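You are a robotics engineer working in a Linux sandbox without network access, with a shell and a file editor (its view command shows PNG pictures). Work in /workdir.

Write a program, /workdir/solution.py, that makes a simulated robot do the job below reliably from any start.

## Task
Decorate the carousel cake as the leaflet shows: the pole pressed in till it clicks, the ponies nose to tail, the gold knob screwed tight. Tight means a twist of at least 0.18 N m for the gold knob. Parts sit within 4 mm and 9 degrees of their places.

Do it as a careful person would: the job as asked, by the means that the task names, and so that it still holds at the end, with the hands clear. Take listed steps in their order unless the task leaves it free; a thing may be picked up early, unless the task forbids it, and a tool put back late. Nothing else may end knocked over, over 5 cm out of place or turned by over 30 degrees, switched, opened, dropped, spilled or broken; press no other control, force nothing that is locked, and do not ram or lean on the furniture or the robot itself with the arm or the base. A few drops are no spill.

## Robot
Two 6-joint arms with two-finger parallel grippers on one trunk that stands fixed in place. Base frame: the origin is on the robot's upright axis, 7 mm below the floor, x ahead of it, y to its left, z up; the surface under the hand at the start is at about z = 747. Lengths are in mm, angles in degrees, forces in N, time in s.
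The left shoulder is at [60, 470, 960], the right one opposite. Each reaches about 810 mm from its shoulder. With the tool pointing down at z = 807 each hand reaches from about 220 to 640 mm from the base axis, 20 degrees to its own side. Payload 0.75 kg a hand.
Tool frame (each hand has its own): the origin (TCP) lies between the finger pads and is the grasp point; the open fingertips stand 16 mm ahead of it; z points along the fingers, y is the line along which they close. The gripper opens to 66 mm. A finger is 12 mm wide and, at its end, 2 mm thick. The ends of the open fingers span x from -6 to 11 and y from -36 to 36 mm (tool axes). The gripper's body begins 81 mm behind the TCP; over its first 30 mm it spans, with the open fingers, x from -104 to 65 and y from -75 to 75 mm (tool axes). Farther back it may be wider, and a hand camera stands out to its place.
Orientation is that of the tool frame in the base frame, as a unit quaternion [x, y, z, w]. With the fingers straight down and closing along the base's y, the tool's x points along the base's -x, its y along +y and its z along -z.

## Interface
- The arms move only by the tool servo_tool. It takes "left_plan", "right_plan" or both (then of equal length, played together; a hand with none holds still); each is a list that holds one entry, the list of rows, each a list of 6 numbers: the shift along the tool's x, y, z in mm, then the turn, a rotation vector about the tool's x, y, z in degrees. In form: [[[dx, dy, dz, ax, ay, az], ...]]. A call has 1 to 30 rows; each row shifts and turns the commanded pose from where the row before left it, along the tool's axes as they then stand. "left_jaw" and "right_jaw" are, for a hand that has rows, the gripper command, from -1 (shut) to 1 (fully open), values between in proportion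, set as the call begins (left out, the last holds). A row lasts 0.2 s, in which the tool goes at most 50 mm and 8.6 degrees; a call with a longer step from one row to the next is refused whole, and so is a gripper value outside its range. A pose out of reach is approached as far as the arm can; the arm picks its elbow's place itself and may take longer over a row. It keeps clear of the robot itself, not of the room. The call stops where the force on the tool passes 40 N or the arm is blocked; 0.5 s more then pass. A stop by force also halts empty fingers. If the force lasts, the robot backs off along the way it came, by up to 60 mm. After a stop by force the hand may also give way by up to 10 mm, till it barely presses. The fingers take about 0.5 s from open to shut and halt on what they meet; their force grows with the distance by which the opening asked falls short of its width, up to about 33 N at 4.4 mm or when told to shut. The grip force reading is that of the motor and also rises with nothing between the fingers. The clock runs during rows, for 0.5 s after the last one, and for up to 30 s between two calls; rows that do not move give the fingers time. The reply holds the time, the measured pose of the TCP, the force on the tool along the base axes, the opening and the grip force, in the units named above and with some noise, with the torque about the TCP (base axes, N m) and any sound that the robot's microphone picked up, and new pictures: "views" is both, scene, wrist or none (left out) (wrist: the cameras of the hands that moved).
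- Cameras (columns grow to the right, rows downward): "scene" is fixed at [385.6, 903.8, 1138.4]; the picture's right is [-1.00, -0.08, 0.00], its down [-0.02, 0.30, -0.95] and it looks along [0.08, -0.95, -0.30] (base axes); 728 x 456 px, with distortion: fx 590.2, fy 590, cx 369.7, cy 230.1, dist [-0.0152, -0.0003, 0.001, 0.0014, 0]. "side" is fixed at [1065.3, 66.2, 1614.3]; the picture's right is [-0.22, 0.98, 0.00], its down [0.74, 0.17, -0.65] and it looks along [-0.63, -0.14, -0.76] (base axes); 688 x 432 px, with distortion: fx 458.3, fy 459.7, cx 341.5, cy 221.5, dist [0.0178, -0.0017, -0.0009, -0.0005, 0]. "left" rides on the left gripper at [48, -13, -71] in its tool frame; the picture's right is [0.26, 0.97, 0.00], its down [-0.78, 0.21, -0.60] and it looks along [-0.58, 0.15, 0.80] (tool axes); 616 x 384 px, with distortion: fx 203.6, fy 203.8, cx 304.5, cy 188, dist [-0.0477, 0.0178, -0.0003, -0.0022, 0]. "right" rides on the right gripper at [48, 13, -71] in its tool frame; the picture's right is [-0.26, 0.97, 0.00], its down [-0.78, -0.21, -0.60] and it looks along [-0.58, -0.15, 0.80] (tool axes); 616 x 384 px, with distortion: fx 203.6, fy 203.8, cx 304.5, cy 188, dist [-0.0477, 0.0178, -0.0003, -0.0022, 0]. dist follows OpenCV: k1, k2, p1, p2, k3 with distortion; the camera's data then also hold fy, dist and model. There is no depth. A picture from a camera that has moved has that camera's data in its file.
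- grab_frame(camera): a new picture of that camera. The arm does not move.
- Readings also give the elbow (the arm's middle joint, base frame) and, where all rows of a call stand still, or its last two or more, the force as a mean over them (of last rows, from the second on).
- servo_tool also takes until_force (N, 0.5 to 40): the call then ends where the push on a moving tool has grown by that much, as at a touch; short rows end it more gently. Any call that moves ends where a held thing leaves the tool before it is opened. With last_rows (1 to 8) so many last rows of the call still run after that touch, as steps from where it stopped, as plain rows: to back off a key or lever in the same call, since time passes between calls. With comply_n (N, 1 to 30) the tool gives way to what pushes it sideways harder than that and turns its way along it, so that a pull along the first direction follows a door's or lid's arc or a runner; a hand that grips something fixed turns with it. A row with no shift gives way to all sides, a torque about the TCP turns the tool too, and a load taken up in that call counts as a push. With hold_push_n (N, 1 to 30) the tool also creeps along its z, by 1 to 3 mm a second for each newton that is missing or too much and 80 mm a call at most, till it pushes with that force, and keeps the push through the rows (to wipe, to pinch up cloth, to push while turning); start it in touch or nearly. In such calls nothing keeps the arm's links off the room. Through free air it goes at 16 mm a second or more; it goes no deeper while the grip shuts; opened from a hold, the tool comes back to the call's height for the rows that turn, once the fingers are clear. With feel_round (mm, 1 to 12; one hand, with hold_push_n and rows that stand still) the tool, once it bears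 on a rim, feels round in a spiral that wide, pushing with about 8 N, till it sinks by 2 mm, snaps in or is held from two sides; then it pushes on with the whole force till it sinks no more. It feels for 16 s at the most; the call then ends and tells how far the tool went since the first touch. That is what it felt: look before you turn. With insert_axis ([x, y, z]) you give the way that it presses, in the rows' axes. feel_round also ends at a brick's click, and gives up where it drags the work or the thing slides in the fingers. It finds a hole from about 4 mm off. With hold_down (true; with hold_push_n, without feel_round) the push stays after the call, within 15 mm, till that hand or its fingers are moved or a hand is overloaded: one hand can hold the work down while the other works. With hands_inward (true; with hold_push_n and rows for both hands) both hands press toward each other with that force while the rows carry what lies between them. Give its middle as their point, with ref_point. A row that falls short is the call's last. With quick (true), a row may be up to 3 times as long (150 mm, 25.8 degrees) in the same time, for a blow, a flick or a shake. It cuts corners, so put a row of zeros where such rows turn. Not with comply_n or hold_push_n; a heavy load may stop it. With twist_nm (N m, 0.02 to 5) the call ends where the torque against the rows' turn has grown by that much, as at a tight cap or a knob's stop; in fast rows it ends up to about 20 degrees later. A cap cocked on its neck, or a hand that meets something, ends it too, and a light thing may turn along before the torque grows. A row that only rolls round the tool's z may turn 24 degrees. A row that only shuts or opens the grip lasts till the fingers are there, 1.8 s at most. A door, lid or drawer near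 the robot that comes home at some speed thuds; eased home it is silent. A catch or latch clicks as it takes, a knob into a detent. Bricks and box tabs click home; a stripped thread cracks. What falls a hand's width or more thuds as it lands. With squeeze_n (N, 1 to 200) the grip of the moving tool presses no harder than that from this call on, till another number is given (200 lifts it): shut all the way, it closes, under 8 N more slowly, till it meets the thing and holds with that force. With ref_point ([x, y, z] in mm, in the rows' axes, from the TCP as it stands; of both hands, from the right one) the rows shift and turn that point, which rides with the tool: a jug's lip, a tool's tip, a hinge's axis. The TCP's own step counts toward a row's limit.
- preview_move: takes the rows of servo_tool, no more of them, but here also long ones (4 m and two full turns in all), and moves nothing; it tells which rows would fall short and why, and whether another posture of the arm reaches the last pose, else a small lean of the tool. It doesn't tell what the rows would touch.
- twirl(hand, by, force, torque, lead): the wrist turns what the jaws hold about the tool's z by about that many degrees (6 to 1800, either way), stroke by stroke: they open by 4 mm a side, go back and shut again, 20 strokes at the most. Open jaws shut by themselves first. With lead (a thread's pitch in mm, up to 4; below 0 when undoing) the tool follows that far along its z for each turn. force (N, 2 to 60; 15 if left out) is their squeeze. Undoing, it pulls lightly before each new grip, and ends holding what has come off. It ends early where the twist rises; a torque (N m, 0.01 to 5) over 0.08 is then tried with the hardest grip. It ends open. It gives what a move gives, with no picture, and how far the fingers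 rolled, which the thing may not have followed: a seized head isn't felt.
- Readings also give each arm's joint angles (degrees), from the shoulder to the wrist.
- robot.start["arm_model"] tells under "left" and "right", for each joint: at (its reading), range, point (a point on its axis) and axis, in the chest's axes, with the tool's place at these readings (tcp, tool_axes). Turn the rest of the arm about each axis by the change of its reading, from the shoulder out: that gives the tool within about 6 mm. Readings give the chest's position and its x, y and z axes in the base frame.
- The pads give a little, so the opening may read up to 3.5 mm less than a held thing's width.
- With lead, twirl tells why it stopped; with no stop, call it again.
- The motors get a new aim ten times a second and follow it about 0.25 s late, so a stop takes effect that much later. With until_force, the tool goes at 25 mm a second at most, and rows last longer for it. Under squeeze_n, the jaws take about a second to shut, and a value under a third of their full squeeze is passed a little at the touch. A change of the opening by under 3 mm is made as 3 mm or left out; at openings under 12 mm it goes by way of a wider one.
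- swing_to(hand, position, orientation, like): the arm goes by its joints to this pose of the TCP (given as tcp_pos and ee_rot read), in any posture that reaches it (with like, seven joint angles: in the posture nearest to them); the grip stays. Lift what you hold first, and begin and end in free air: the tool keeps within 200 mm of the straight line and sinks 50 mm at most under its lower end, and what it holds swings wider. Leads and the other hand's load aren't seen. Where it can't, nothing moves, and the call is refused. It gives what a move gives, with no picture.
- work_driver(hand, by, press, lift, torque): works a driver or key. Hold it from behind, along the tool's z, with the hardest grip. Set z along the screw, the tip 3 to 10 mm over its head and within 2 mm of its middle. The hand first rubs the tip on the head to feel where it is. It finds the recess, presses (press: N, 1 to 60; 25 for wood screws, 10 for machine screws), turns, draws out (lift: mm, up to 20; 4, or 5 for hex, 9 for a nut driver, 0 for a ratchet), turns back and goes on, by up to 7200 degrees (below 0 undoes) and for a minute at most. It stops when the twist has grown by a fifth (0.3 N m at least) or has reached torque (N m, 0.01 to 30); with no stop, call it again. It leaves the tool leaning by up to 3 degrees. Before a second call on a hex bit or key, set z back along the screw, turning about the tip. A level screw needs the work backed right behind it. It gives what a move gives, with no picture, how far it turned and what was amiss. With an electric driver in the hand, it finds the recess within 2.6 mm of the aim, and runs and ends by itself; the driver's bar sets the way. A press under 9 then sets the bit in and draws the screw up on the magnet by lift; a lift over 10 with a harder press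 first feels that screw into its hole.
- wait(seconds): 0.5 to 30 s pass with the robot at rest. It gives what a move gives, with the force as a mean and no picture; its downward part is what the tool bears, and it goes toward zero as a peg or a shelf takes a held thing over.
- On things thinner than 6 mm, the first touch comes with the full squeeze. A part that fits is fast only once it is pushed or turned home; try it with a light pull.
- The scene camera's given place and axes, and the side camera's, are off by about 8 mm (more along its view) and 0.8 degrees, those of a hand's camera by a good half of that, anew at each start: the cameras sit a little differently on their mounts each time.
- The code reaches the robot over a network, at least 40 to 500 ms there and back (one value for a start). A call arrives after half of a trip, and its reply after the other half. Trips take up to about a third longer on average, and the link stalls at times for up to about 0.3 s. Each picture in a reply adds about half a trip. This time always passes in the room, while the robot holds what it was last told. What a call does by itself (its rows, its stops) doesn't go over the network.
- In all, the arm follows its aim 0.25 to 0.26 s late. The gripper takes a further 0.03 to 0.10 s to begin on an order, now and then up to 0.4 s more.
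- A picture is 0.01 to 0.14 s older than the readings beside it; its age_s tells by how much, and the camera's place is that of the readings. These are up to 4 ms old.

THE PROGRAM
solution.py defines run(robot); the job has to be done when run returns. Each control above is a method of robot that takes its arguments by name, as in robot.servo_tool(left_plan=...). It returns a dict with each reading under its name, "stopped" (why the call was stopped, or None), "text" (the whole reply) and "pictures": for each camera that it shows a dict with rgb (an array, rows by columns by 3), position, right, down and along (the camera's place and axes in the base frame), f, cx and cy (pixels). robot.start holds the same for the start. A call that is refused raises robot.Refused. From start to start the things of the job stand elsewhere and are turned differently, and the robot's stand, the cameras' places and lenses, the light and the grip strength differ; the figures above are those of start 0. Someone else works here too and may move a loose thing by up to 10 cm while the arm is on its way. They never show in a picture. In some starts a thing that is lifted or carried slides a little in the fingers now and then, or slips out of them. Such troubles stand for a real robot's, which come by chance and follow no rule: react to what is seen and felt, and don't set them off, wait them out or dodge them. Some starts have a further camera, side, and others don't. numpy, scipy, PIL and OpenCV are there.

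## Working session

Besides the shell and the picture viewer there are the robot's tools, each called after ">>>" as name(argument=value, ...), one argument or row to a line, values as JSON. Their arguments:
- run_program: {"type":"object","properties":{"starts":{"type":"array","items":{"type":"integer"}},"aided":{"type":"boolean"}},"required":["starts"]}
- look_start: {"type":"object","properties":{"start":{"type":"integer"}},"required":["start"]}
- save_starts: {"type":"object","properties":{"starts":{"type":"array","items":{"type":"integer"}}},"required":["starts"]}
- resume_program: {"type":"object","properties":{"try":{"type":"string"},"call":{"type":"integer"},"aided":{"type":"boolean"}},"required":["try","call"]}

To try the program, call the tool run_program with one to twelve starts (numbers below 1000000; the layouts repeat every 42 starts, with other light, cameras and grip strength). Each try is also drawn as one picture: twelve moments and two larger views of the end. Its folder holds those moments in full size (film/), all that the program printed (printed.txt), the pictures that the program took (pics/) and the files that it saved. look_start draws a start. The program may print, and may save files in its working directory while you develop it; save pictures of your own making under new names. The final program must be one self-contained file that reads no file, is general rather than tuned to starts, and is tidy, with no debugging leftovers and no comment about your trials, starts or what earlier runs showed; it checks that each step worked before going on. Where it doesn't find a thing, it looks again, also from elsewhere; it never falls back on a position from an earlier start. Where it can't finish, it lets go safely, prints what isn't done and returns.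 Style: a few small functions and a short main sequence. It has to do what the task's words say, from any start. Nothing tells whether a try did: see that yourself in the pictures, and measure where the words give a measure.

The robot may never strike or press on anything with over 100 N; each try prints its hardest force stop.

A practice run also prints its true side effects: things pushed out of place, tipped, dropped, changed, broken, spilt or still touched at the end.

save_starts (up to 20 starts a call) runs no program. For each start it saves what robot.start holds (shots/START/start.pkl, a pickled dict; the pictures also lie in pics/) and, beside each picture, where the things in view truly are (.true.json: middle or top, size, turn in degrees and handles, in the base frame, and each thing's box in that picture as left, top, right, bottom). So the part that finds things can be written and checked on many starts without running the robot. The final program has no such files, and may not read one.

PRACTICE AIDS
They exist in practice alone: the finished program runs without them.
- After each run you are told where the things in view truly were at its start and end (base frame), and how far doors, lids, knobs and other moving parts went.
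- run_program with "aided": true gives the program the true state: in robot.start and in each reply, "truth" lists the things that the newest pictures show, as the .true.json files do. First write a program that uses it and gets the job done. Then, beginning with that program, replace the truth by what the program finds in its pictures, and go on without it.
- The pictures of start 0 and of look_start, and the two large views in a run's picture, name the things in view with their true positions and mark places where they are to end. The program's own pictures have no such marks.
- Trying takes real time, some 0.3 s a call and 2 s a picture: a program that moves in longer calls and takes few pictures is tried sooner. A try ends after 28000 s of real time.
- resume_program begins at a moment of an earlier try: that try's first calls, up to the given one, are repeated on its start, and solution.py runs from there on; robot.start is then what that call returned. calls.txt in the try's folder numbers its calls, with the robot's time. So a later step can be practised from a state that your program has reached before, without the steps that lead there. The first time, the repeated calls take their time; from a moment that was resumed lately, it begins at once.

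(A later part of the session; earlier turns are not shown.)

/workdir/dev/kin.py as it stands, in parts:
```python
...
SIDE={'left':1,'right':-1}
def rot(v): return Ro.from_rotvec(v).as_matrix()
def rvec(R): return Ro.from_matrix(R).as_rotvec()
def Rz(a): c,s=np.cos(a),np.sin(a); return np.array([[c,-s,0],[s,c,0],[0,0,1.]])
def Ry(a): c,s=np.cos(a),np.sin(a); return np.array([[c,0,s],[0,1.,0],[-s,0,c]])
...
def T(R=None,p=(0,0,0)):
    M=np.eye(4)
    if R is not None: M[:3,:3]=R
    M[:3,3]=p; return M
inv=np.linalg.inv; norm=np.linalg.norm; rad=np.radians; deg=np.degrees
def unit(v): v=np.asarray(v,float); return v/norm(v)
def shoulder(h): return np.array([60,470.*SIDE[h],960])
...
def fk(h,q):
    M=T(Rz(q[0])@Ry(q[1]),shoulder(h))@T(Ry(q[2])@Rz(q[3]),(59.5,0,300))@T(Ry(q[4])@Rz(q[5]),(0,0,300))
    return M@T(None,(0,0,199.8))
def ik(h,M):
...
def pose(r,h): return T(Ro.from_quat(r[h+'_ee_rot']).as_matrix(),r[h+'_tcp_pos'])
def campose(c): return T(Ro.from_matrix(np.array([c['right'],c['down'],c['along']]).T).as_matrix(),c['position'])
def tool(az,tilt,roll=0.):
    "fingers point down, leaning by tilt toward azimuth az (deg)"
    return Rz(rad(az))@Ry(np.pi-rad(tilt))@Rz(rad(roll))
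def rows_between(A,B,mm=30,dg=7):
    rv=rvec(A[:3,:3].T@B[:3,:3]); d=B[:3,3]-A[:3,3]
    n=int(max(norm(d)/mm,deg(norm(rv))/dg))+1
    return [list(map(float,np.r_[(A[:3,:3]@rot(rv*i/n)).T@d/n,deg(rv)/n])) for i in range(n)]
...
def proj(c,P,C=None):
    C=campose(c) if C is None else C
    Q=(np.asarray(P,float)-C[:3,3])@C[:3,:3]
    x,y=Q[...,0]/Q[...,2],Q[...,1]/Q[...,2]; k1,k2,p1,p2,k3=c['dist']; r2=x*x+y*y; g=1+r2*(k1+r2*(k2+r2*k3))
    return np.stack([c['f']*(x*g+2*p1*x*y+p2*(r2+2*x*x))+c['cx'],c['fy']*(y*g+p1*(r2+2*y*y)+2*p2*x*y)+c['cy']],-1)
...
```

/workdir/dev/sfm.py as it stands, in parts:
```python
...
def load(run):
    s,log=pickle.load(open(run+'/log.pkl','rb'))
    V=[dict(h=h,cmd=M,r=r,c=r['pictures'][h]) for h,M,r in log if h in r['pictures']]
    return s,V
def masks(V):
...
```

```bash
cd /workdir; cat > dev/fit1.py <<'EOF'
from dev.sfm import *
from scipy.optimize import least_squares
run=sys.argv[1]
s,V=load(run);(C,P,cnt,pc),tr=pickle.load(open(run+'/sfm.pkl','rb'))
X={}
for h in SIDE:
    Xs=np.array([inv(pose(v['r'],h))@campose(v['c']) for v in V if v['h']==h]);print(h,Xs[:,:3,3].mean(0),Xs[:,:3,3].std(0))
    X[h]=T(Ro.from_matrix(Xs[:,:3,:3]).mean().as_matrix(),Xs[:,:3,3].mean(0))
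def frames(h,q):
    A=T(Rz(q[0]),shoulder(h));B=A@T(Ry(q[1]));Cc=B@T(Ry(q[2]),(59.5,0,300));D=Cc@T(Rz(q[3]),(0,0,200));E=D@T(Ry(q[4]),(0,0,100));F=E@T(Rz(q[5]),(0,0,104.8))
    return [A,B,Cc,D,E,F]
def grav(h,q):
    F=frames(h,q);ms=[0,0.8,0.32,0.41,0.12,0.85];cm=[(0,0,0),(12,0,207),(0,0,105),(0,0,51),(0,0,47),(-10,0,-5)]
    tau=np.zeros(6)
    for j in range(6):
        ax=F[j][:3,[2,1,1,2,1,2][j]]
        for k in range(j,6): tau[j]+=ax@np.cross((F[k]@np.r_[cm[k],1])[:3]-F[j][:3,3],[0,0,-9.81e-3*ms[k]])
    return tau
for i,v in enumerate(V):
    v['C']=C[i];v['n']=cnt[i];v['q']=ik(v['h'],campose(v['c'])@inv(X[v['h']]));v['tau']=grav(v['h'],v['q']);v['qc']=ik(v['h'],v['cmd']);v['mv']=v['q']-V[i-1]['q'] if i else v['q']*0
U=[v for v in V if v['n']>=100]
def se3(x): return T(rot(rad(x[3:6])),x[:3])
def world(x,v):
    M=v['C'].copy();M[:3,3]=(M[:3,3]-[450,0,800])*(1+x[6]/100);M=se3(x)@M;M[:3,3]+=[450,0,800];return M
def f(x,mode):
    out=[]
    for v in U:
        y=x[7:31] if v['h']=='left' else x[31:]
        dq=y[6:12]+(mode>0)*y[12:18]*v['tau']+(mode>1)*y[18:24]*np.tanh(v['tau']/0.03)
        M=fk(v['h'],v['q']+rad(dq))@X[v['h']]@se3(y);W=world(x,v)
        out.append(np.r_[W[:3,3]-M[:3,3],3*deg(rvec(W[:3,:3]@M[:3,:3].T))])
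    return np.r_[np.ravel(out),x[7:]*0.1,x[:7]*0.01]
if __name__=='__main__':
  for mode in range(3):
    x=least_squares(f,np.zeros(55),args=(mode,)).x;r=f(x,mode)[:6*len(U)].reshape(-1,6)
    print(mode,r.std(0)/[1,1,1,3,3,3],x[:7]);print(x[7:].reshape(-1,12))
  for v in U[::2]:
    y=x[7:31] if v['h']=='left' else x[31:]
    M=world(x,v)@inv(X[v['h']]@se3(y));Pm=fk(v['h'],v['q'])
    print(v['h'][0],deg(v['q']).round(),'dq',deg(ik(v['h'],M)-v['q']).round(1),'tau',v['tau'][1:].round(2),'trk',deg(v['q']-v['qc']).round(1),'e',(M[:3,3]-Pm[:3,3]).round(1))
EOF
time python3 -m dev.fit1 runs/006_start0
```

```text
left [ 48.89 -12.44 -70.47] [0.15 0.18 0.15]
right [ 47.66  12.67 -72.14] [0.16 0.18 0.23]
0 [0.32 0.29 0.24 0.04 0.04 0.05] [  8.98 -10.37 -11.51  -0.56  -0.76   0.41   5.44]
[[ 0.04 -5.46  4.98  0.2  -0.47 -0.1  -0.62  0.02 -0.64  0.11 -1.    0.23]
 [ 0.   -0.   -0.    0.   -0.    0.    0.   -0.    0.   -0.    0.   -0.  ]
 [-3.45 -1.94  4.49  0.05 -0.85  0.83  0.38  0.12 -0.51 -3.07  1.37 -1.8 ]
 [ 0.    0.    0.    0.    0.    0.    0.    0.    0.    0.    0.    0.  ]]
1 [0.31 0.28 0.23 0.05 0.05 0.04] [  9.24 -10.35 -11.52  -0.54  -0.76   0.39   5.44]
[[ 0.14 -5.31  4.78  0.26 -0.47 -0.13 -0.61  0.12 -0.61  0.13 -1.01  0.3 ]
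 [-0.   -0.01 -0.02 -0.15 -0.11  0.44 -0.    0.   -0.   -0.    0.   -0.  ]
 [-3.43 -1.98  4.55  0.04 -0.84  0.83  0.36  0.23 -0.02 -3.06  1.34 -1.78]
 [ 0.   -0.01 -0.12 -0.02  0.18  2.32  0.    0.    0.    0.    0.    0.  ]]
2 [0.29 0.27 0.23 0.05 0.05 0.04] [  9.23 -10.37 -11.52  -0.54  -0.76   0.39   5.43]
[[ 0.12 -5.35  4.78  0.27 -0.47 -0.13 -0.61  0.06 -0.32  0.13 -1.    0.28]
 [ 0.   -0.01 -0.01 -0.16 -0.09 -0.    0.    0.06 -0.32 -0.01 -0.03  0.09]
 [-3.42 -1.99  4.54  0.05 -0.87  0.84  0.35  0.11 -0.06 -3.05  2.13 -1.75]
 [ 0.   -0.01 -0.1  -0.01  0.23 -0.05  0.    0.11 -0.06 -0.01 -0.82  0.38]]
l [-75.  32.  71.  37.  73. -75.] dq [-0.6  0.2 -1.   0.2 -0.8  0.5] tau [ 8.63  4.22 -0.55  0.03  0.01] trk [ 0.2 -0.5 -0.5 -0.   0.2  0.5] e [-3.6 -9.   3.9]
l [-25.  22.  90. -38.  60.  99.] dq [-0.6  0.1 -0.7  0.1 -1.   0.2] tau [7.56 4.08 0.5  0.03 0.01] trk [ 0.1  0.6 -0.5 -0.2  0.6 -0. ] e [ 3.2 -6.2  3.3]
l [-44.  36.  51.  -2.  90.  41.] dq [-0.7 -0.1 -0.4  0.1 -1.3  0.3] tau [9.04 4.3  0.09 0.11 0.  ] trk [ 0.  -0.2  0.2 -0.3  0.3 -0.2] e [ 0.2 -8.   3.3]
l [-33.   2. 115. -27.  39.  64.] dq [-0.7  0.1 -0.6  0.1 -1.2  0.3] tau [5.48 4.2  0.28 0.33 0.01] trk [-0.   0.4 -0.1 -0.6  0.3  0.3] e [ 3.2 -6.3  4.5]
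l [-37.  35.  74. -22.  57.  74.] dq [-0.6  0.1 -0.8 -0.  -1.   0.4] tau [8.95 4.22 0.33 0.2  0.01] trk [ 0.2  1.1 -0.5 -0.4  0.4  0.6] e [ 1.9 -7.6  4.1]
l [-45.  51.  27.   0. 105.  24.] dq [-0.6 -0.1 -0.5  0.1 -1.2  0.3] tau [ 9.96  4.14  0.03  0.03 -0.  ] trk [ 0.4  0.4 -1.2 -0.3  0.8  0.3] e [-0.5 -7.7  2.8]
l [-22.  26.  84. -37.  68. 108.] dq [-0.7  0.  -0.7  0.1 -1.   0.2] tau [ 7.9   4.01  0.53 -0.06  0.01] trk [ 0.1  1.1 -0.3 -0.3  0.1  0.2] e [ 3.1 -6.3  3. ]
l [-39.  52.  31.  -8.  94.  80.] dq [-0.6 -0.3 -0.   0.1 -1.4  0.3] tau [10.12  4.22  0.2   0.06  0.  ] trk [ 0.3  0.2 -0.8 -0.3  0.7 -0.6] e [-0.2 -7.8  3.2]
l [-36.  43.  56. -26.  67.  78.] dq [-0.6  0.1 -0.8  0.1 -1.   0.3] tau [9.7  4.39 0.43 0.19 0.01] trk [-0.1  1.8 -1.3 -0.2  0.6 -0.5] e [ 1.1 -7.6  4.1]
l [-40.   2. 110. -12.  37.  35.] dq [-0.5  0.1 -0.8 -0.  -1.   0.5] tau [5.73 4.38 0.13 0.49 0.01] trk [ 0.1 -0.7  0.9 -0.7  0.2  0.2] e [ 2.5 -7.   5.8]
r [ 73.  34.  67. -33.  73.  67.] dq [ 0.4  0.3 -1.  -3.   1.7 -2.1] tau [ 8.86  4.28  0.51  0.08 -0.01] trk [-0.2  0.3  0.2 -0.2 -0.2 -0.3] e [ 5.3 -1.9  7.7]
r [ 39.  27.  62.   8.  84. -63.] dq [ 0.4  0.1 -0.4 -3.1  1.3 -1.8] tau [ 8.32  4.34 -0.2   0.15 -0.  ] trk [ 0.2  1.3 -0.4 -0.5 -0.1  0.3] e [ 1.9 -7.5 -0.1]
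r [ 24.  36.  62.  33.  75. -98.] dq [ 0.4  0.2 -0.7 -3.1  1.4 -1.7] tau [ 9.06  4.25 -0.53  0.05 -0.01] trk [-0.  -0.3  0.8 -0.4 -0.2  0.2] e [-1.6 -5.8 -3.8]
r [ 58.  44.  55. -14.  73.  42.] dq [ 0.4  0.3 -0.8 -3.1  1.5 -1.9] tau [ 9.74  4.34  0.25  0.18 -0.01] trk [-0.1 -0.1  0.7 -0.3 -0.1 -0.3] e [ 4.8 -4.9  3.9]
r [ 46.  58.  24.   4.  92. -51.] dq [ 0.3 -0.1 -0.1 -3.   1.2 -1.7] tau [10.48  4.29 -0.13  0.14 -0.  ] trk [-0.   1.1 -1.9 -0.4  1.4 -0.1] e [ 2.4 -7.5  0.6]
r [ 45.  49.  22.   1. 109. -71.] dq [ 0.4 -0.6  1.  -3.1  0.6 -1.6] tau [ 9.7   4.   -0.09  0.04 -0.  ] trk [ 0.3  2.  -3.8 -0.5  2.2  0.4] e [ 1.1 -7.4  1. ]
r [ 65.  20.  86. -21.  57.  35.] dq [ 0.4  0.2 -0.6 -3.   1.4 -1.9] tau [ 7.65  4.4   0.29  0.3  -0.01] trk [ 0.1  1.1 -0.4 -0.5  0.3 -0.1] e [ 5.1 -3.3  3.8]
r [ 48.  31.  71.   8.  62. -41.] dq [ 0.3  0.2 -0.6 -3.   1.4 -1.9] tau [ 8.79  4.41 -0.15  0.3  -0.01] trk [-0.1 -0.3  0.8 -0.2 -0.3 -0.4] e [ 2.8 -5.8 -0.4]
r [ 46.  19.  93.   5.  45. -28.] dq [ 0.3  0.1 -0.5 -2.9  1.4 -2. ] tau [ 7.48  4.33 -0.09  0.42 -0.01] trk [ 0.1  0.8  1.1 -0.7 -0.6  0.6] e [ 2.1 -4.8 -0.3]
r [ 50.  27.  85.  -2.  44. -11.] dq [ 0.3  0.1 -0.4 -2.9  1.3 -2. ] tau [ 8.29  4.31  0.01  0.43 -0.01] trk [-0.1 -0.2 -0.4 -0.6  0.3 -0.2] e [ 2.5 -4.5  0.6]
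r [ 31.  45.  43.  26.  84. -88.] dq [ 0.4  0.4 -1.  -3.1  1.6 -1.6] tau [ 9.75  4.31 -0.47  0.12 -0.01] trk [-0.  -0.3  0.7 -0.5 -0.1  0.4] e [ 0.3 -6.3 -3. ]
r [ 24.  21.  95.  -1.  54. -10.] dq [ 0.3  0.1 -0.3 -3.   1.  -2. ] tau [ 7.38  4.02 -0.    0.24 -0.  ] trk [-0.1  0.8  0.   0.  -0.   0.4] e [ 1.  -6.   0.7]
real	0m5.806s
user	0m8.255s
sys	0m0.076s
```

```bash
cd /workdir; cat > dev/e3.py <<'EOF'
def run(robot):
    s=robot.start; h='left'
    cur={h:pose(s,h) for h in SIDE}
    log=[]
    def go(M,tag,z=0,**kw):
        r=robot.servo_tool(**{h+'_plan':[rows_between(cur[h],M,30,7)+[[0]*6]*z]},**kw)
        cur[h]=M; log.append((tag,M,r)); return r
    M=T(tool(-45,35),(463,13,930)); go(M,'start')
    for i in range(4): log.append(('wait',M,robot.wait(seconds=0.5*2**i)))
    for i in range(3): go(M,'zero')
    q=ik(h,M)
    for k in [1,2,3,4,5,6,8,10,9,8,7,6,5,4,3,2,0,-2,-4,-3,-2,-1,0,1,2,3,4,5,6]:
        go(fk(h,q+rad(0.2*k)*np.array([1,-1,1,1,1,1])),'step')
    for k in list(range(1,12))+list(range(10,-6,-1)):
        go(T(None,(0,0,-k))@M,'z')
    for k in range(3):
        go(T(None,(-50,50,50))@M,'far');go(M,'back',z=2*k);log.append(('wait',M,robot.wait(seconds=1)))
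    print(robot.preview_move(left_plan=[[[0,0,10,0,0,0]]])['text'])
    pickle.dump((s,log),open('log.pkl','wb'))
EOF
cat dev/kin.py dev/e3.py > solution.py
```

```text
(no output)
```

>>> run_program(
  starts=[0],
)

```text
start 0: the program ran to its end; ended at 86 s after 74 calls; force stops 0; side effects: none; picture: runs/007_start0/film.png
truly, at the start (base frame, mm): carousel ring cake middle [463.0, 13.0, 792.0], turned -93.0 degrees; carousel deck middle [539.0, 260.0, 756.0], turned -80.0 degrees; carousel barrel middle [664.0, -274.0, 783.0], turned -166.0 degrees; white sugar pony middle [557.0, -197.0, 792.0], turned -98.0 degrees; pink sugar pony middle [490.0, -266.0, 792.0], turned -98.0 degrees; white sugar pony middle [534.0, -351.0, 792.0], turned -98.0 degrees; pink sugar pony middle [545.0, -274.0, 792.0], turned -98.0 degrees; white sugar pony middle [479.0, -343.0, 792.0], turned -98.0 degrees; pink sugar pony middle [502.0, -189.0, 792.0], turned -98.0 degrees; striped canopy middle [344.0, 285.0, 765.0], turned -89.0 degrees; blue flag middle [564.0, 381.0, 779.0], turned -89.0 degrees; pink meringue middle [281.0, 134.0, 762.0], turned 30.0 degrees; yellow meringue middle [293.0, -310.0, 762.0], turned 137.0 degrees; pink meringue middle [275.0, -403.0, 762.0], turned -35.0 degrees; yellow meringue middle [417.0, -240.0, 762.0], turned -134.0 degrees; pink meringue middle [381.0, -177.0, 762.0], turned -171.0 degrees
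truly, at the end (base frame, mm): carousel ring cake middle [463.0, 13.0, 792.0], turned -93.0 degrees; carousel deck middle [539.0, 260.0, 756.0], turned -80.0 degrees; carousel barrel middle [664.0, -274.0, 783.0], turned -166.0 degrees; white sugar pony middle [557.0, -197.0, 792.0], turned -98.0 degrees; pink sugar pony middle [490.0, -266.0, 792.0], turned -98.0 degrees; white sugar pony middle [534.0, -351.0, 792.0], turned -98.0 degrees; pink sugar pony middle [545.0, -274.0, 792.0], turned -98.0 degrees; white sugar pony middle [479.0, -343.0, 792.0], turned -98.0 degrees; pink sugar pony middle [502.0, -189.0, 792.0], turned -98.0 degrees; striped canopy middle [344.0, 285.0, 765.0], turned -89.0 degrees; blue flag middle [564.0, 381.0, 779.0], turned -89.0 degrees; pink meringue middle [281.0, 134.0, 762.0], turned 30.0 degrees; yellow meringue middle [293.0, -310.0, 762.0], turned 137.0 degrees; pink meringue middle [275.0, -403.0, 762.0], turned -35.0 degrees; yellow meringue middle [417.0, -240.0, 762.0], turned -134.0 degrees; pink meringue middle [381.0, -177.0, 762.0], turned -171.0 degrees
every row is in reach
```

```bash
cd /workdir; python3 -c "
from dev.kin import *
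s,log=pickle.load(open('runs/007_start0/log.pkl','rb'));h='left';q0=ik(h,log[0][1])
for tag,M,r in log:
    P=pose(r,h);print(tag,r['t'],round(deg(ik(h,M)-q0)[0],1),deg(ik(h,P)-ik(h,M)),(P[:3,3]-M[:3,3]).round(1),np.round(r[h+'_force']))
"
```

```text
start 2.5 0.0 [-0.1  -0.42 -0.56  0.03  1.03 -0.58] [-0.8 -0.3  6.3] [-1. -1.  3.]
wait 3.8 0.0 [-0.11 -0.3  -0.47 -0.31  0.7  -0.26] [-1.2 -1.3  5.1] [-2.  0.  2.]
wait 5.5 0.0 [-0.11 -0.3  -0.47 -0.31  0.7  -0.26] [-1.2 -1.3  5.1] [-2.  1.  2.]
wait 8.3 0.0 [-0.11 -0.3  -0.47 -0.31  0.7  -0.26] [-1.2 -1.3  5.1] [-1.  2.  2.]
wait 13.1 0.0 [-0.11 -0.3  -0.47 -0.31  0.7  -0.26] [-1.2 -1.3  5.1] [-2.  2.  2.]
zero 14.0 0.0 [-0.11 -0.3  -0.47 -0.31  0.7  -0.26] [-1.2 -1.3  5.1] [-2.  0.  3.]
zero 15.0 0.0 [-0.11 -0.3  -0.47 -0.31  0.7  -0.26] [-1.2 -1.3  5.1] [-2.  1.  3.]
zero 16.0 0.0 [-0.11 -0.3  -0.47 -0.31  0.7  -0.26] [-1.2 -1.3  5.1] [-2.  1.  3.]
step 16.9 0.2 [-0.16 -0.15 -0.62 -0.51  0.34  0.07] [-0.9 -3.1  5.1] [-1.  0.  3.]
step 17.9 0.4 [-0.09  0.09 -0.29 -0.79 -0.03  0.02] [-1.1 -2.7  1. ] [ 3. -4.  2.]
step 18.9 0.6 [-0.2   0.3  -0.51 -0.71  0.23 -0.07] [-1.8 -3.4 -0.2] [ 3. -5.  1.]
step 19.9 0.8 [-0.17  0.44 -0.64 -0.74  0.54 -0.17] [-1.8 -3.  -1.4] [ 2. -4.  0.]
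step 20.9 1.0 [-0.22  0.68 -0.48 -0.63  0.1  -0.3 ] [-1.7 -3.5 -4.1] [ 6. -8.  0.]
step 21.8 1.2 [-0.32  0.86 -0.55 -0.39  0.01 -0.44] [-1.8 -4.3 -5.3] [ 7. -9.  0.]
step 22.8 1.6 [-0.26  1.24 -0.64 -0.39  0.21 -0.54] [-1.6 -3.5 -9.1] [  9. -11.  -2.]
step 23.8 2.0 [-0.16  1.38 -0.83 -0.78  0.42 -0.24] [-1.3 -3.5 -9.7] [ 8. -9. -1.]
step 24.8 1.8 [ 0.06  1.23 -0.73 -0.63  0.84  0.24] [-0.3 -0.4 -9.5] [ 8. -8. -1.]
step 25.7 1.6 [ 0.24  1.   -0.51 -0.46  0.46  0.24] [ 1.4  0.9 -7.9] [ 9. -8. -1.]
step 26.7 1.4 [ 0.2   0.8  -0.29 -0.06  0.66  0.07] [ 0.8  2.2 -7.7] [-1.  2. -3.]
step 27.7 1.2 [ 0.37  0.61 -0.12 -0.37  0.79  0.17] [ 1.   3.8 -7.1] [-3.  4. -2.]
step 28.6 1.0 [ 0.26  0.4   0.11 -0.28  0.45  0.15] [ 0.3  3.1 -5.9] [-0.  3. -1.]
step 29.6 0.8 [ 0.38  0.15  0.2  -0.61  0.44  0.35] [ 0.5  3.6 -4. ] [-3.  5. -1.]
step 30.6 0.6 [ 0.1   0.02  0.01 -0.02  0.73 -0.1 ] [-0.6  2.4 -1.7] [-8. 10. -1.]
step 31.6 0.4 [ 0.25 -0.27  0.32  0.06  0.7   0.  ] [-0.   4.4 -0.7] [-7.  9. -0.]
step 32.6 0.0 [ 0.13 -0.2   0.28  0.26  0.54 -0.2 ] [-0.2  3.4 -0.9] [-8. 10. -0.]
step 33.5 -0.4 [ 0.36 -0.33  0.41 -0.23  0.42  0.32] [ 0.8  4.4 -0.2] [-7. 10.  0.]
step 34.5 -0.8 [ 0.37 -0.33  0.41 -0.54  0.54  0.53] [ 0.2  4.4 -0.5] [-7. 10.  0.]
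step 35.5 -0.6 [ 0.19 -0.2   0.38 -0.82  0.08  0.39] [-0.9  1.7 -0.8] [-5.  6.  1.]
step 36.5 -0.4 [-0.04  0.06  0.03  0.01  0.09 -0.19] [-0.6  0.  -1.1] [-2.  3. -1.]
step 37.4 -0.2 [-0.24  0.21 -0.07 -0.09 -0.1  -0.34] [-1.8 -2.2 -1.6] [ 2. -2. -0.]
step 38.4 0.0 [-0.35  0.42 -0.3  -0.4  -0.03 -0.37] [-2.7 -3.9 -2.4] [ 3. -5. -0.]
step 39.4 0.2 [-0.17  0.62 -0.38 -0.69  0.02 -0.07] [-1.7 -3.1 -4.1] [ 6. -8. -1.]
step 40.4 0.4 [-0.37  0.88 -0.36 -0.43 -0.13 -0.33] [-2.7 -4.4 -6.6] [ 8. -9. -1.]
step 41.3 0.6 [-0.28  0.96 -0.15 -0.55 -0.1  -0.22] [-2.9 -3.  -9. ] [  9. -12.  -1.]
step 42.3 0.8 [-0.16  0.98 -0.25 -0.63 -0.07 -0.05] [-1.8 -2.6 -8.6] [  9. -12.  -3.]
step 43.4 1.0 [-0.18  1.08 -0.26 -0.74 -0.01 -0.  ] [-2.2 -2.7 -9.6] [  8. -11.  -2.]
step 44.4 1.2 [-0.34  1.21 -0.5  -0.37  0.15 -0.11] [-2.5 -3.8 -9.6] [ 10. -12.  -2.]
z 45.3 0.0 [ 0.22 -0.05  0.28 -0.29  0.48  0.22] [-0.3  3.2 -2.4] [-7.  8. -0.]
z 46.3 0.0 [ 0.23 -0.15  0.15 -0.46  0.41  0.33] [ 0.   2.4 -0.3] [-4.  7.  1.]
z 47.3 0.0 [ 0.22 -0.2   0.02 -0.41  0.58  0.19] [0.1 2.3 0.8] [-5.  7.  2.]
z 48.3 0.0 [ 0.18 -0.32  0.07 -0.29  0.27  0.11] [0.4 1.6 2.3] [-3.  4.  2.]
z 49.2 0.0 [ 0.22 -0.25 -0.04 -0.42  0.41  0.24] [0.6 1.7 2.1] [-4.  5.  2.]
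z 50.2 0.0 [ 0.22 -0.3  -0.16 -0.43  0.58  0.25] [0.6 1.6 3.1] [-5.  5.  1.]
z 51.2 0.0 [ 0.25 -0.29 -0.26 -0.63  0.62  0.41] [0.8 1.3 3.6] [-4.  4.  2.]
z 52.2 0.0 [ 0.24 -0.35 -0.29 -0.55  0.33  0.39] [1.5 0.6 5. ] [ 2. -2.  4.]
z 53.1 0.0 [ 0.24 -0.42 -0.39 -0.56  0.5   0.41] [1.5 0.6 6.1] [ 2. -1.  3.]
z 54.1 0.0 [ 0.26 -0.47 -0.41 -0.66  0.42  0.49] [1.7 0.3 6.9] [ 1. -1.  5.]
z 55.1 0.0 [ 0.24 -0.42 -0.45 -0.58  0.4   0.31] [1.8 0.1 6.7] [ 2. -2.  3.]
z 56.1 0.0 [ 0.24 -0.34 -0.34 -0.56  0.22  0.29] [1.8 0.1 5.5] [-2.  1.  3.]
z 57.0 0.0 [ 0.24 -0.27 -0.26 -0.55  0.06  0.27] [1.8 0.1 4.5] [ 1. -0.  2.]
z 58.0 0.0 [ 0.21 -0.19 -0.21 -0.42  0.12  0.11] [1.5 0.4 3.2] [2. 0. 2.]
z 59.0 0.0 [ 0.21 -0.18 -0.06 -0.42  0.2   0.11] [0.9 1.1 1.9] [-3.  4.  0.]
z 60.0 0.0 [ 0.22 -0.1  -0.01 -0.5   0.2   0.12] [0.7 1.3 0.7] [-1.  1.  0.]
z 61.0 0.0 [ 0.19 -0.02  0.05 -0.38  0.21  0.02] [ 0.4  1.5 -0.6] [-3.  4.  0.]
z 61.9 0.0 [ 0.16  0.04  0.16 -0.26  0.22 -0.14] [ 0.   1.9 -2. ] [-4.  7. -1.]
z 62.9 0.0 [ 0.18  0.12  0.2  -0.35  0.2  -0.07] [-0.1  2.  -3.1] [-3.  4. -1.]
z 63.9 0.0 [ 0.24  0.14  0.38 -0.47  0.09  0.05] [-0.2  2.6 -4.4] [-4.  4. -3.]
z 64.9 0.0 [ 0.24  0.18  0.52 -0.45 -0.09  0.03] [-0.3  2.7 -5.4] [-3.  4. -2.]
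z 65.8 0.0 [ 0.23  0.32  0.31 -0.45  0.26 -0.01] [-0.4  2.8 -6.1] [-5.  6. -2.]
z 66.8 0.0 [ 0.21  0.4   0.26 -0.36  0.37 -0.08] [-0.5  2.9 -6.9] [-5.  6. -3.]
z 67.8 0.0 [ 0.19  0.38  0.5  -0.32  0.16 -0.14] [-0.9  3.1 -7.9] [-4.  5. -3.]
z 68.8 0.0 [ 0.21  0.46  0.55 -0.46  0.17  0.03] [-1.1  3.3 -9.1] [-4.  4. -4.]
z 69.8 0.0 [ 0.23  0.48  0.6  -0.56  0.04 -0.01] [-1.1  3.1 -9.4] [-4.  4. -3.]
z 70.7 0.0 [ 0.2   0.58  0.33 -0.43  0.35 -0.22] [-0.9  2.9 -9.2] [-4.  4. -3.]
far 72.1 -0.7 [ 0.56  1.08 -0.64 -0.74  0.05  0.65] [ 4.7  0.2 -6. ] [ 8. -8. -1.]
back 73.5 0.0 [-0.2  -0.47  0.93 -0.45 -0.08 -0.4 ] [-4.7  0.8 -1.4] [-9.  9. -1.]
wait 75.2 0.0 [-0.2  -0.36  0.88 -0.37 -0.26 -0.42] [-4.2  0.3 -1.8] [-10.  10.  -0.]
far 76.6 -0.7 [ 0.18  1.17 -0.69 -0.41  0.01  0.11] [ 2.8 -2.  -6.3] [ 8. -8. -1.]
back 78.4 0.0 [-0.23 -0.23  0.1  -0.47  0.52 -0.39] [-3.7 -0.8  0.7] [-9. 10. -1.]
wait 80.2 0.0 [-0.23 -0.23  0.1  -0.47  0.52 -0.39] [-3.7 -0.8  0.7] [-10.   9.  -0.]
far 81.5 -0.7 [ 0.52  1.12 -0.75 -0.73  0.1   0.65] [ 4.7 -0.3 -5.6] [ 8. -8.  0.]
back 83.7 0.0 [-0.1  -0.01  0.24 -0.49  0.01 -0.22] [-2.3 -0.5 -1.7] [-9.  8. -1.]
wait 85.5 0.0 [-0.1  -0.01  0.24 -0.49  0.01 -0.22] [-2.3 -0.5 -1.7] [-9. 11. -1.]
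```

```bash
cd /workdir; cat > dev/e3.py <<'EOF'
def run(robot):
    s=robot.start
    cur={h:pose(s,h) for h in SIDE}
    log=[]
    def go(Ms,tag,**kw):
        rows={h:rows_between(cur[h],Ms[h],30,7) for h in SIDE};n=max(map(len,rows.values()))
        r=robot.servo_tool(**{h+'_plan':[rows[h]+[[0]*6]*(n-len(rows[h]))] for h in SIDE},**kw)
        cur.update(Ms); log.append((tag,Ms,r)); return r
    M={h:T(tool(0,35),(640,470*SIDE[h],1010)) for h in SIDE}; go(M,'start')
    q={h:ik(h,M[h]) for h in SIDE}
    seq=list(range(30))+list(range(30,-10,-1))
    for k in seq:
        go({'left':fk('left',q['left']+rad(0.03*k)*np.array([1,0,0,0,0,0])),'right':fk('right',q['right']+rad(0.03*k)*np.array([1,-2,2,2,2,2]))},'j')
    for k in seq:
        go({'left':T(None,(0.5*k,0,0))@M['left'],'right':T(None,(0,0.4*k,0))@M['right']},'c')
    pickle.dump((s,log),open('log.pkl','wb'))
EOF
cat dev/kin.py dev/e3.py > solution.py
cat > dev/plot.py <<'EOF'
import numpy as np,cv2
def panel(series,title,w=560,h=300):
    im=np.full((h,w,3),255,np.uint8);cols=[(0,0,0),(0,0,220),(0,150,0),(220,0,0),(0,160,220),(200,0,200)]
    lo=min(np.min(s) for s in series);hi=max(np.max(s) for s in series)+1e-9
    for s,c in zip(series,cols):
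        p=np.c_[np.linspace(5,w-5,len(s)),h-10-(np.array(s)-lo)/(hi-lo)*(h-35)].round().astype(np.int32)
        cv2.polylines(im,[p],False,c,1,cv2.LINE_AA)
        for a in p: cv2.circle(im,tuple(map(int,a)),1,c,-1)
    cv2.putText(im,f'{title} [{lo:.2f},{hi:.2f}]',(5,15),0,0.5,(0,0,0));return im
def sheet(ps,cols,f):
    while len(ps)%cols: ps.append(ps[0]*0)
    cv2.imwrite(f,np.vstack([np.hstack(ps[i:i+cols]) for i in range(0,len(ps),cols)]))
EOF
```

```text
(no output)
```

>>> run_program(
  starts=[0],
)

```text
start 0: the program ran to its end; ended at 142 s after 141 calls; force stops 0; side effects: none; picture: runs/008_start0/film.png
truly, at the start (base frame, mm): carousel ring cake middle [463.0, 13.0, 792.0], turned -93.0 degrees; carousel deck middle [539.0, 260.0, 756.0], turned -80.0 degrees; carousel barrel middle [664.0, -274.0, 783.0], turned -166.0 degrees; white sugar pony middle [557.0, -197.0, 792.0], turned -98.0 degrees; pink sugar pony middle [490.0, -266.0, 792.0], turned -98.0 degrees; white sugar pony middle [534.0, -351.0, 792.0], turned -98.0 degrees; pink sugar pony middle [545.0, -274.0, 792.0], turned -98.0 degrees; white sugar pony middle [479.0, -343.0, 792.0], turned -98.0 degrees; pink sugar pony middle [502.0, -189.0, 792.0], turned -98.0 degrees; striped canopy middle [344.0, 285.0, 765.0], turned -89.0 degrees; blue flag middle [564.0, 381.0, 779.0], turned -89.0 degrees; pink meringue middle [281.0, 134.0, 762.0], turned 30.0 degrees; yellow meringue middle [293.0, -310.0, 762.0], turned 137.0 degrees; pink meringue middle [275.0, -403.0, 762.0], turned -35.0 degrees; yellow meringue middle [417.0, -240.0, 762.0], turned -134.0 degrees; pink meringue middle [381.0, -177.0, 762.0], turned -171.0 degrees
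truly, at the end (base frame, mm): carousel ring cake middle [463.0, 13.0, 792.0], turned -93.0 degrees; carousel deck middle [539.0, 260.0, 756.0], turned -80.0 degrees; carousel barrel middle [664.0, -274.0, 783.0], turned -166.0 degrees; white sugar pony middle [557.0, -197.0, 792.0], turned -98.0 degrees; pink sugar pony middle [490.0, -266.0, 792.0], turned -98.0 degrees; white sugar pony middle [534.0, -351.0, 792.0], turned -98.0 degrees; pink sugar pony middle [545.0, -274.0, 792.0], turned -98.0 degrees; white sugar pony middle [479.0, -343.0, 792.0], turned -98.0 degrees; pink sugar pony middle [502.0, -189.0, 792.0], turned -98.0 degrees; striped canopy middle [344.0, 285.0, 765.0], turned -89.0 degrees; blue flag middle [564.0, 381.0, 779.0], turned -89.0 degrees; pink meringue middle [281.0, 134.0, 762.0], turned 30.0 degrees; yellow meringue middle [293.0, -310.0, 762.0], turned 137.0 degrees; pink meringue middle [275.0, -403.0, 762.0], turned -35.0 degrees; yellow meringue middle [417.0, -240.0, 762.0], turned -134.0 degrees; pink meringue middle [381.0, -177.0, 762.0], turned -171.0 degrees
```

```bash
cd /workdir; python3 -c "
from dev.kin import *
from dev.plot import *
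s,log=pickle.load(open('runs/008_start0/log.pkl','rb'))
ps=[]
for h,js in (('left',[0]),('right',range(6))):
  L=[l for l in log if l[0]=='j']
  a=deg([ik(h,l[1][h]) for l in L]);b=deg([ik(h,pose(l[2],h)) for l in L])
  for j in js: ps.append(panel([a[:,j],b[:,j]],h+str(j)))
L=[l for l in log if l[0]=='c']
for h,j in (('left',0),('right',1)):
  a=np.array([l[1][h][:3,3] for l in L]);b=np.array([pose(l[2],h)[:3,3] for l in L])-a[0]
  ps.append(panel([a[:,j]-a[0,j],*b.T],h+' cart'))
sheet(ps,3,'tmp/a.png')
"
```

```text
(no output)
```

View /workdir/tmp/a.png

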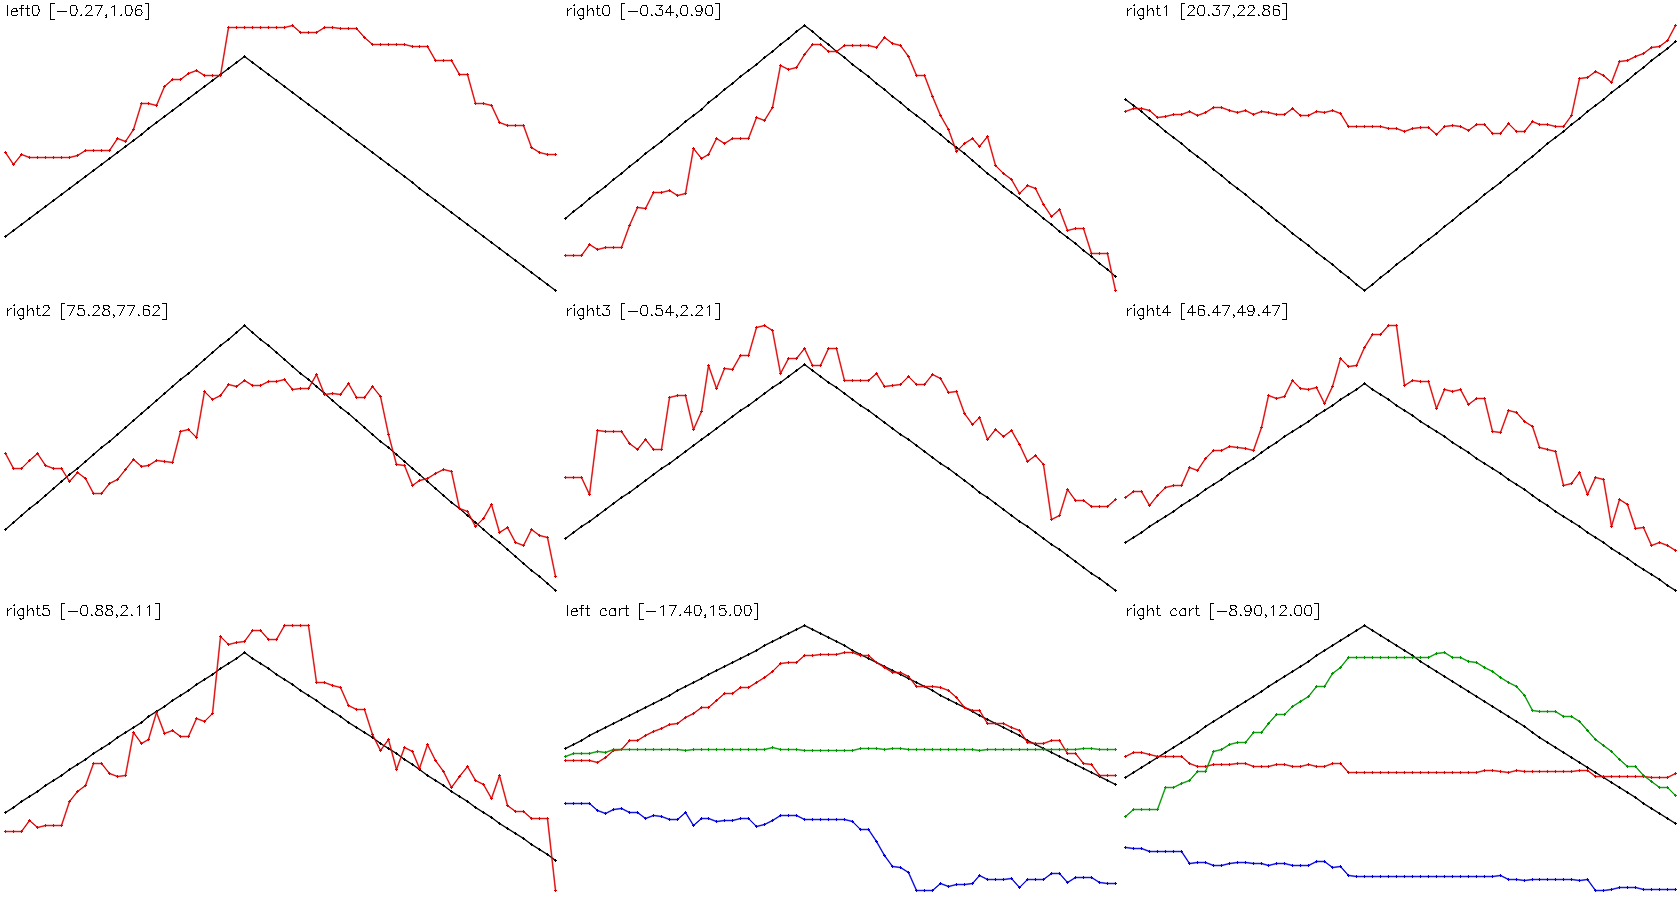

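```bash
cd /workdir; python3 -c "
from dev.kin import *
from dev.plot import *
s,log=pickle.load(open('runs/008_start0/log.pkl','rb'))
ps=[]
for h in SIDE:
  e=np.array([pose(l[2],h)[:3,3]-l[1][h][:3,3] for l in log]);r=deg([rvec(pose(l[2],h)[:3,:3]@l[1][h][:3,:3].T) for l in log])
  ps+=[panel(e.T[:2],h+' pos',840),panel(r.T,h+' rot',840)]
  print(np.diff(e[1:70],axis=0).std(0),np.diff(e[73:],axis=0).std(0),np.diff(r[1:70],axis=0).std(0),np.diff(r[73:],axis=0).std(0))
sheet(ps,2,'tmp/a.png')
"
```

```text
[0.31 0.45 0.21] [0.48 0.1  0.64] [0.1  0.12 0.06] [0.02 0.09 0.05]
[0.47 0.53 0.69] [0.15 0.39 0.21] [0.15 0.16 0.11] [0.03 0.05 0.03]
```

View /workdir/tmp/a.png

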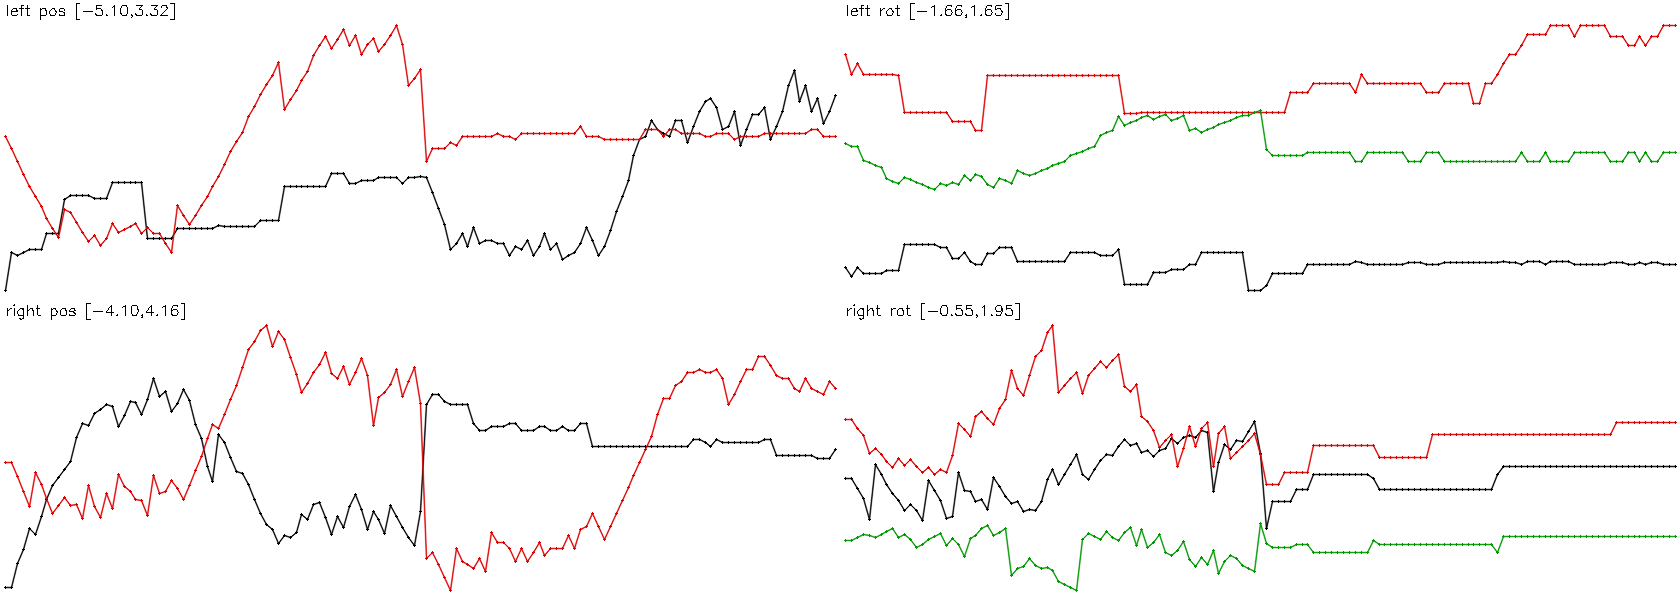

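```bash
cd /workdir; cat > dev/cal.py <<'EOF'
from dev.sfm import *
from scipy.optimize import least_squares
def se3(x): return T(rot(rad(x[3:6])),x[:3])
def prep(V):
    X={}
    for h in SIDE:
        Xs=np.array([inv(pose(v['r'],h))@campose(v['c']) for v in V if v['h']==h])
        X[h]=T(Ro.from_matrix(Xs[:,:3,:3]).mean().as_matrix(),Xs[:,:3,3].mean(0))
    for v in V: v['q']=ik(v['h'],campose(v['c'])@inv(X[v['h']]));v['X']=X[v['h']]
def feats(V):
    M=masks(V); sift=cv2.SIFT_create(2000,contrastThreshold=0.012,enable_precise_upscale=True); F=300.
    def sray(px):
        u=(px-[340,240])/(2*F); return np.concatenate([2*u,1-(u*u).sum(-1,keepdims=True)],-1)/(1+(u*u).sum(-1,keepdims=True))
    mp=proj(V[0]['c'],sray(np.stack(np.meshgrid(np.arange(680.),np.arange(480.)),-1)),np.eye(4)).astype(np.float32)
    for v in V:
        g=cv2.remap(cv2.cvtColor(v['c']['rgb'],cv2.COLOR_RGB2GRAY),mp,None,cv2.INTER_CUBIC,borderMode=cv2.BORDER_REPLICATE)
        m=cv2.erode(cv2.remap(M[v['h']],mp,None,cv2.INTER_NEAREST),np.ones((7,7)))
        k,d=sift.detectAndCompute(g,m); ok=np.array([p.size<9 for p in k])
        v['ray']=sray(np.array([p.pt for p in k]))[ok]; v['des']=np.sqrt(d/d.sum(1)[:,None])[ok]
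def match(V):
    out=[]
    for i,a in enumerate(V):
        for j,b in enumerate(V[:i]):
            S=a['des']@b['des'].T; k=S.argmax(1); n=np.arange(len(k)); best=S[n,k].copy(); back=S.argmax(0)[k]==n; S[n,k]=0
            ok=back&(1-best<0.6*(1-S.max(1)))
            out.append(np.c_[np.full((ok.sum(),2),[i,j]),a['ray'][ok],b['ray'][k[ok]]])
    return np.concatenate(out)
SIG=np.array([5,5,5,.6,.6,.6,1,1,1,3,3,3,.3,.3])
def cam(x,v):
    y=x[:14] if v['h']=='left' else x[14:28]; q=v['q']
    a=np.sin(q[1]+q[2]); dq=y[6:12]+[0,y[12]*(np.sin(q[1]+.2)+.6*a-1.2),y[13]*(a-1),0,0,0]
    return fk(v['h'],q+rad(dq))@v['X']@se3(y)
def solve(V,m,verbose=False,intr=0.001):
    I,J=m[:,:2].T.astype(int); used=np.unique(m[:,:2]).astype(int)
    def adj(d,k):
        n=(d[:,:2]/d[:,2:]-k[1:3]/203)*(1-k[0]/203); d=np.c_[n,np.ones(len(n))]; return d/norm(d,axis=1)[:,None]
    def res(x):
        C=np.zeros((len(V),4,4)); C[used]=[cam(x,V[i]) for i in used]
        a=np.einsum('nij,nj->ni',C[I,:3,:3],adj(m[:,2:5],x[28:]));b=np.einsum('nij,nj->ni',C[J,:3,:3],adj(m[:,5:],x[28:]));t=C[I,:3,3]-C[J,:3,3]
        ta,tb=np.cross(t,a),np.cross(t,b)
        return 204*(ta*b).sum(1)/np.sqrt((ta*ta+tb*tb).sum(1))
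    x=np.zeros(31);S=np.r_[SIG,SIG,[intr]*3]
    for sg in [10,8,6,4,3,2,1.5,1,.7,.5,.4,.3,.3,.3,.3,.3]:
        r=res(x);Jm=np.array([(res(x+1e-4*e)-r)/1e-4 for e in np.eye(31)]).T;w=1/(1+(r/sg)**2/4)**2/sg**2
        H=Jm.T@(Jm*w[:,None])+np.diag(S**-2.);x-=np.linalg.solve(H,Jm.T@(w*r)+x/S**2)
    if verbose: print(len(r),(abs(r)<.7).mean(),np.median(abs(r)));print(x[:28].reshape(2,-1),x[28:]);print(np.sqrt(np.diag(inv(H)))[:28].reshape(2,-1))
    return x
if __name__=='__main__':
    run=sys.argv[1];s,V=load(run);prep(V);feats(V);m=match(V);solve(V,m,True,1);x=solve(V,m,True)
    for v in V: v['C']=cam(x,v)
    pickle.dump((V,m,x),open(run+'/cal.pkl','wb'))
    rng=np.random.default_rng(0)
    if len(sys.argv)>2:
      for n in (6,6,9,9,9,12,12):
        sel=np.r_[rng.choice(22,n,False),31+rng.choice(22,n,False)];y=solve(V,m[np.isin(m[:,0],sel)&np.isin(m[:,1],sel)])
        e=np.array([((cam(y,v)-v['C'])@[0,-30,120,1])[:3] for v in V]);print(n,e[:22].mean(0),e[31:53].mean(0),e[:22].std(0),e[31:53].std(0),abs(e).max(0))
EOF
time python3 -m dev.cal runs/006_start0 1
```

```text
98578 0.5723893769400881 0.3543955101120478
[[-0.33 -5.07  4.97  0.09 -0.44 -0.3  -0.57  0.29 -0.68  0.07 -1.06  0.42 -0.01 -0.3 ]
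 [-4.59 -1.64  5.01 -0.05 -0.1  -0.04  0.33  0.48 -0.7  -2.97  1.35 -0.75 -0.09 -0.28]] [ 0.15 -0.48  0.13]
[[0.53 0.05 0.06 0.01 0.35 0.47 0.   0.01 0.01 0.   0.   0.59 0.01 0.02]
 [0.49 0.07 0.06 0.01 0.35 0.47 0.   0.01 0.01 0.   0.01 0.59 0.01 0.01]]
98578 0.5718314431211833 0.3569208967657975
[[ 0.31 -5.17  5.34  0.1  -0.41 -0.29 -0.59  0.29 -0.66  0.07 -1.07  0.39 -0.01 -0.29]
 [-4.13 -1.58  4.92 -0.   -0.07 -0.03  0.31  0.5  -0.71 -2.97  1.35 -0.79 -0.1  -0.28]] [ 0. -0. -0.]
[[0.53 0.05 0.04 0.   0.35 0.47 0.   0.01 0.01 0.   0.   0.59 0.01 0.02]
 [0.49 0.06 0.06 0.   0.35 0.47 0.   0.01 0.01 0.   0.01 0.59 0.01 0.01]]
6 [-0.52 -0.86 -1.25] [-0.51 -0.51 -1.62] [0.13 0.07 0.06] [0.21 0.28 0.06] [1.92 1.16 1.91]
6 [0.57 1.16 0.97] [0.85 0.39 0.28] [0.24 0.15 0.15] [0.19 0.64 0.15] [1.57 1.73 1.15]
9 [-0.47 -0.58 -0.63] [-0.58 -0.45 -1.12] [0.08 0.09 0.07] [0.46 0.3  0.16] [2.33 2.48 2.5 ]
9 [ 0.39 -0.37 -3.13] [ 0.57  0.31 -3.77] [0.19 0.14 0.23] [0.21 0.26 0.13] [1.24 0.83 4.12]
9 [-0.02  0.14  0.81] [ 0.12 -0.    0.91] [0.25 0.26 0.05] [0.13 0.13 0.08] [0.75 0.5  1.07]
12 [ 0.56  0.28 -0.52] [ 0.48 -0.02 -1.21] [0.08 0.05 0.09] [0.22 0.16 0.11] [1.1  1.48 2.28]
12 [ 0.08 -0.42 -0.17] [ 0.02 -0.25 -0.94] [0.13 0.23 0.14] [0.31 0.2  0.08] [1.09 1.8  1.75]
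real	0m46.262s
user	1m5.479s
sys	0m0.940s
```

```bash
cd /workdir; cat > dev/rect.py <<'EOF'
from dev.cal import *
def rect(v,o,ax,ay,w,h,s,grid=10):
    u,t=np.meshgrid((np.arange(int(w*s))-w*s/2)/s,-(np.arange(int(h*s))-h*s/2)/s)
    P=np.array(o)+u[...,None]*np.array(ax)+t[...,None]*np.array(ay)
    im=cv2.remap(v['c']['rgb'][...,::-1],proj(v['c'],P,v['C']).astype(np.float32),None,cv2.INTER_CUBIC)
    for a in np.arange(-(w//2//grid)*grid,w/2,grid):
        for b in np.arange(-(h//2//grid)*grid,h/2,grid): cv2.circle(im,(int(round((a+w/2)*s)),int(round((h/2-b)*s))),2 if a==0 and b==0 else 1,(255,0,255),-1)
    return im
def side(v,o,w,h,s,grid=10):
    d=np.array(o)-v['C'][:3,3];return rect(v,o,unit([d[1],-d[0],0]),[0,0,1],w,h,s,grid)
def top(v,o,w,h,s,grid=10): return rect(v,o,[0,-1,0],[1,0,0],w,h,s,grid)
EOF
python3 -c "
from dev.rect import *
from dev.plot import sheet
V,m,x=pickle.load(open('runs/006_start0/cal.pkl','rb'))
ps=[]
for i,y in ((30,x[:14]),(55,x[14:])):
    v=V[i];im=cv2.resize(v['c']['rgb'][...,::-1],None,fx=3,fy=3,interpolation=cv2.INTER_CUBIC)
    for p in proj(v['c'],[[a,b,z] for a in (-6,0,6) for b in (-33,33) for z in (16,0,-16)],v['X']@se3(y)): cv2.circle(im,tuple((p*3+1).round().astype(int)),2,(0,0,255),-1)
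    ps.append(im[300:900,620:1220])
M=masks(V)
for z in (755,):
  ims=np.array([top(v,(463,13,z),300,300,2,50) for v in V[:22]]);ps.append(np.median(ims,0).astype(np.uint8))
ps+=[side(V[25],(500,383,847),200,200,3),side(V[23],(539,260,757),150,150,4),side(V[30],(683,340,767),60,60,10),side(V[54],(490,-266,792),100,100,6),side(V[0],(463,13,797),300,300,2),side(V[57],(417,-240,762),60,60,10)]
sheet(ps,3,'tmp/a.png')
"
```

```text
(no output)
```

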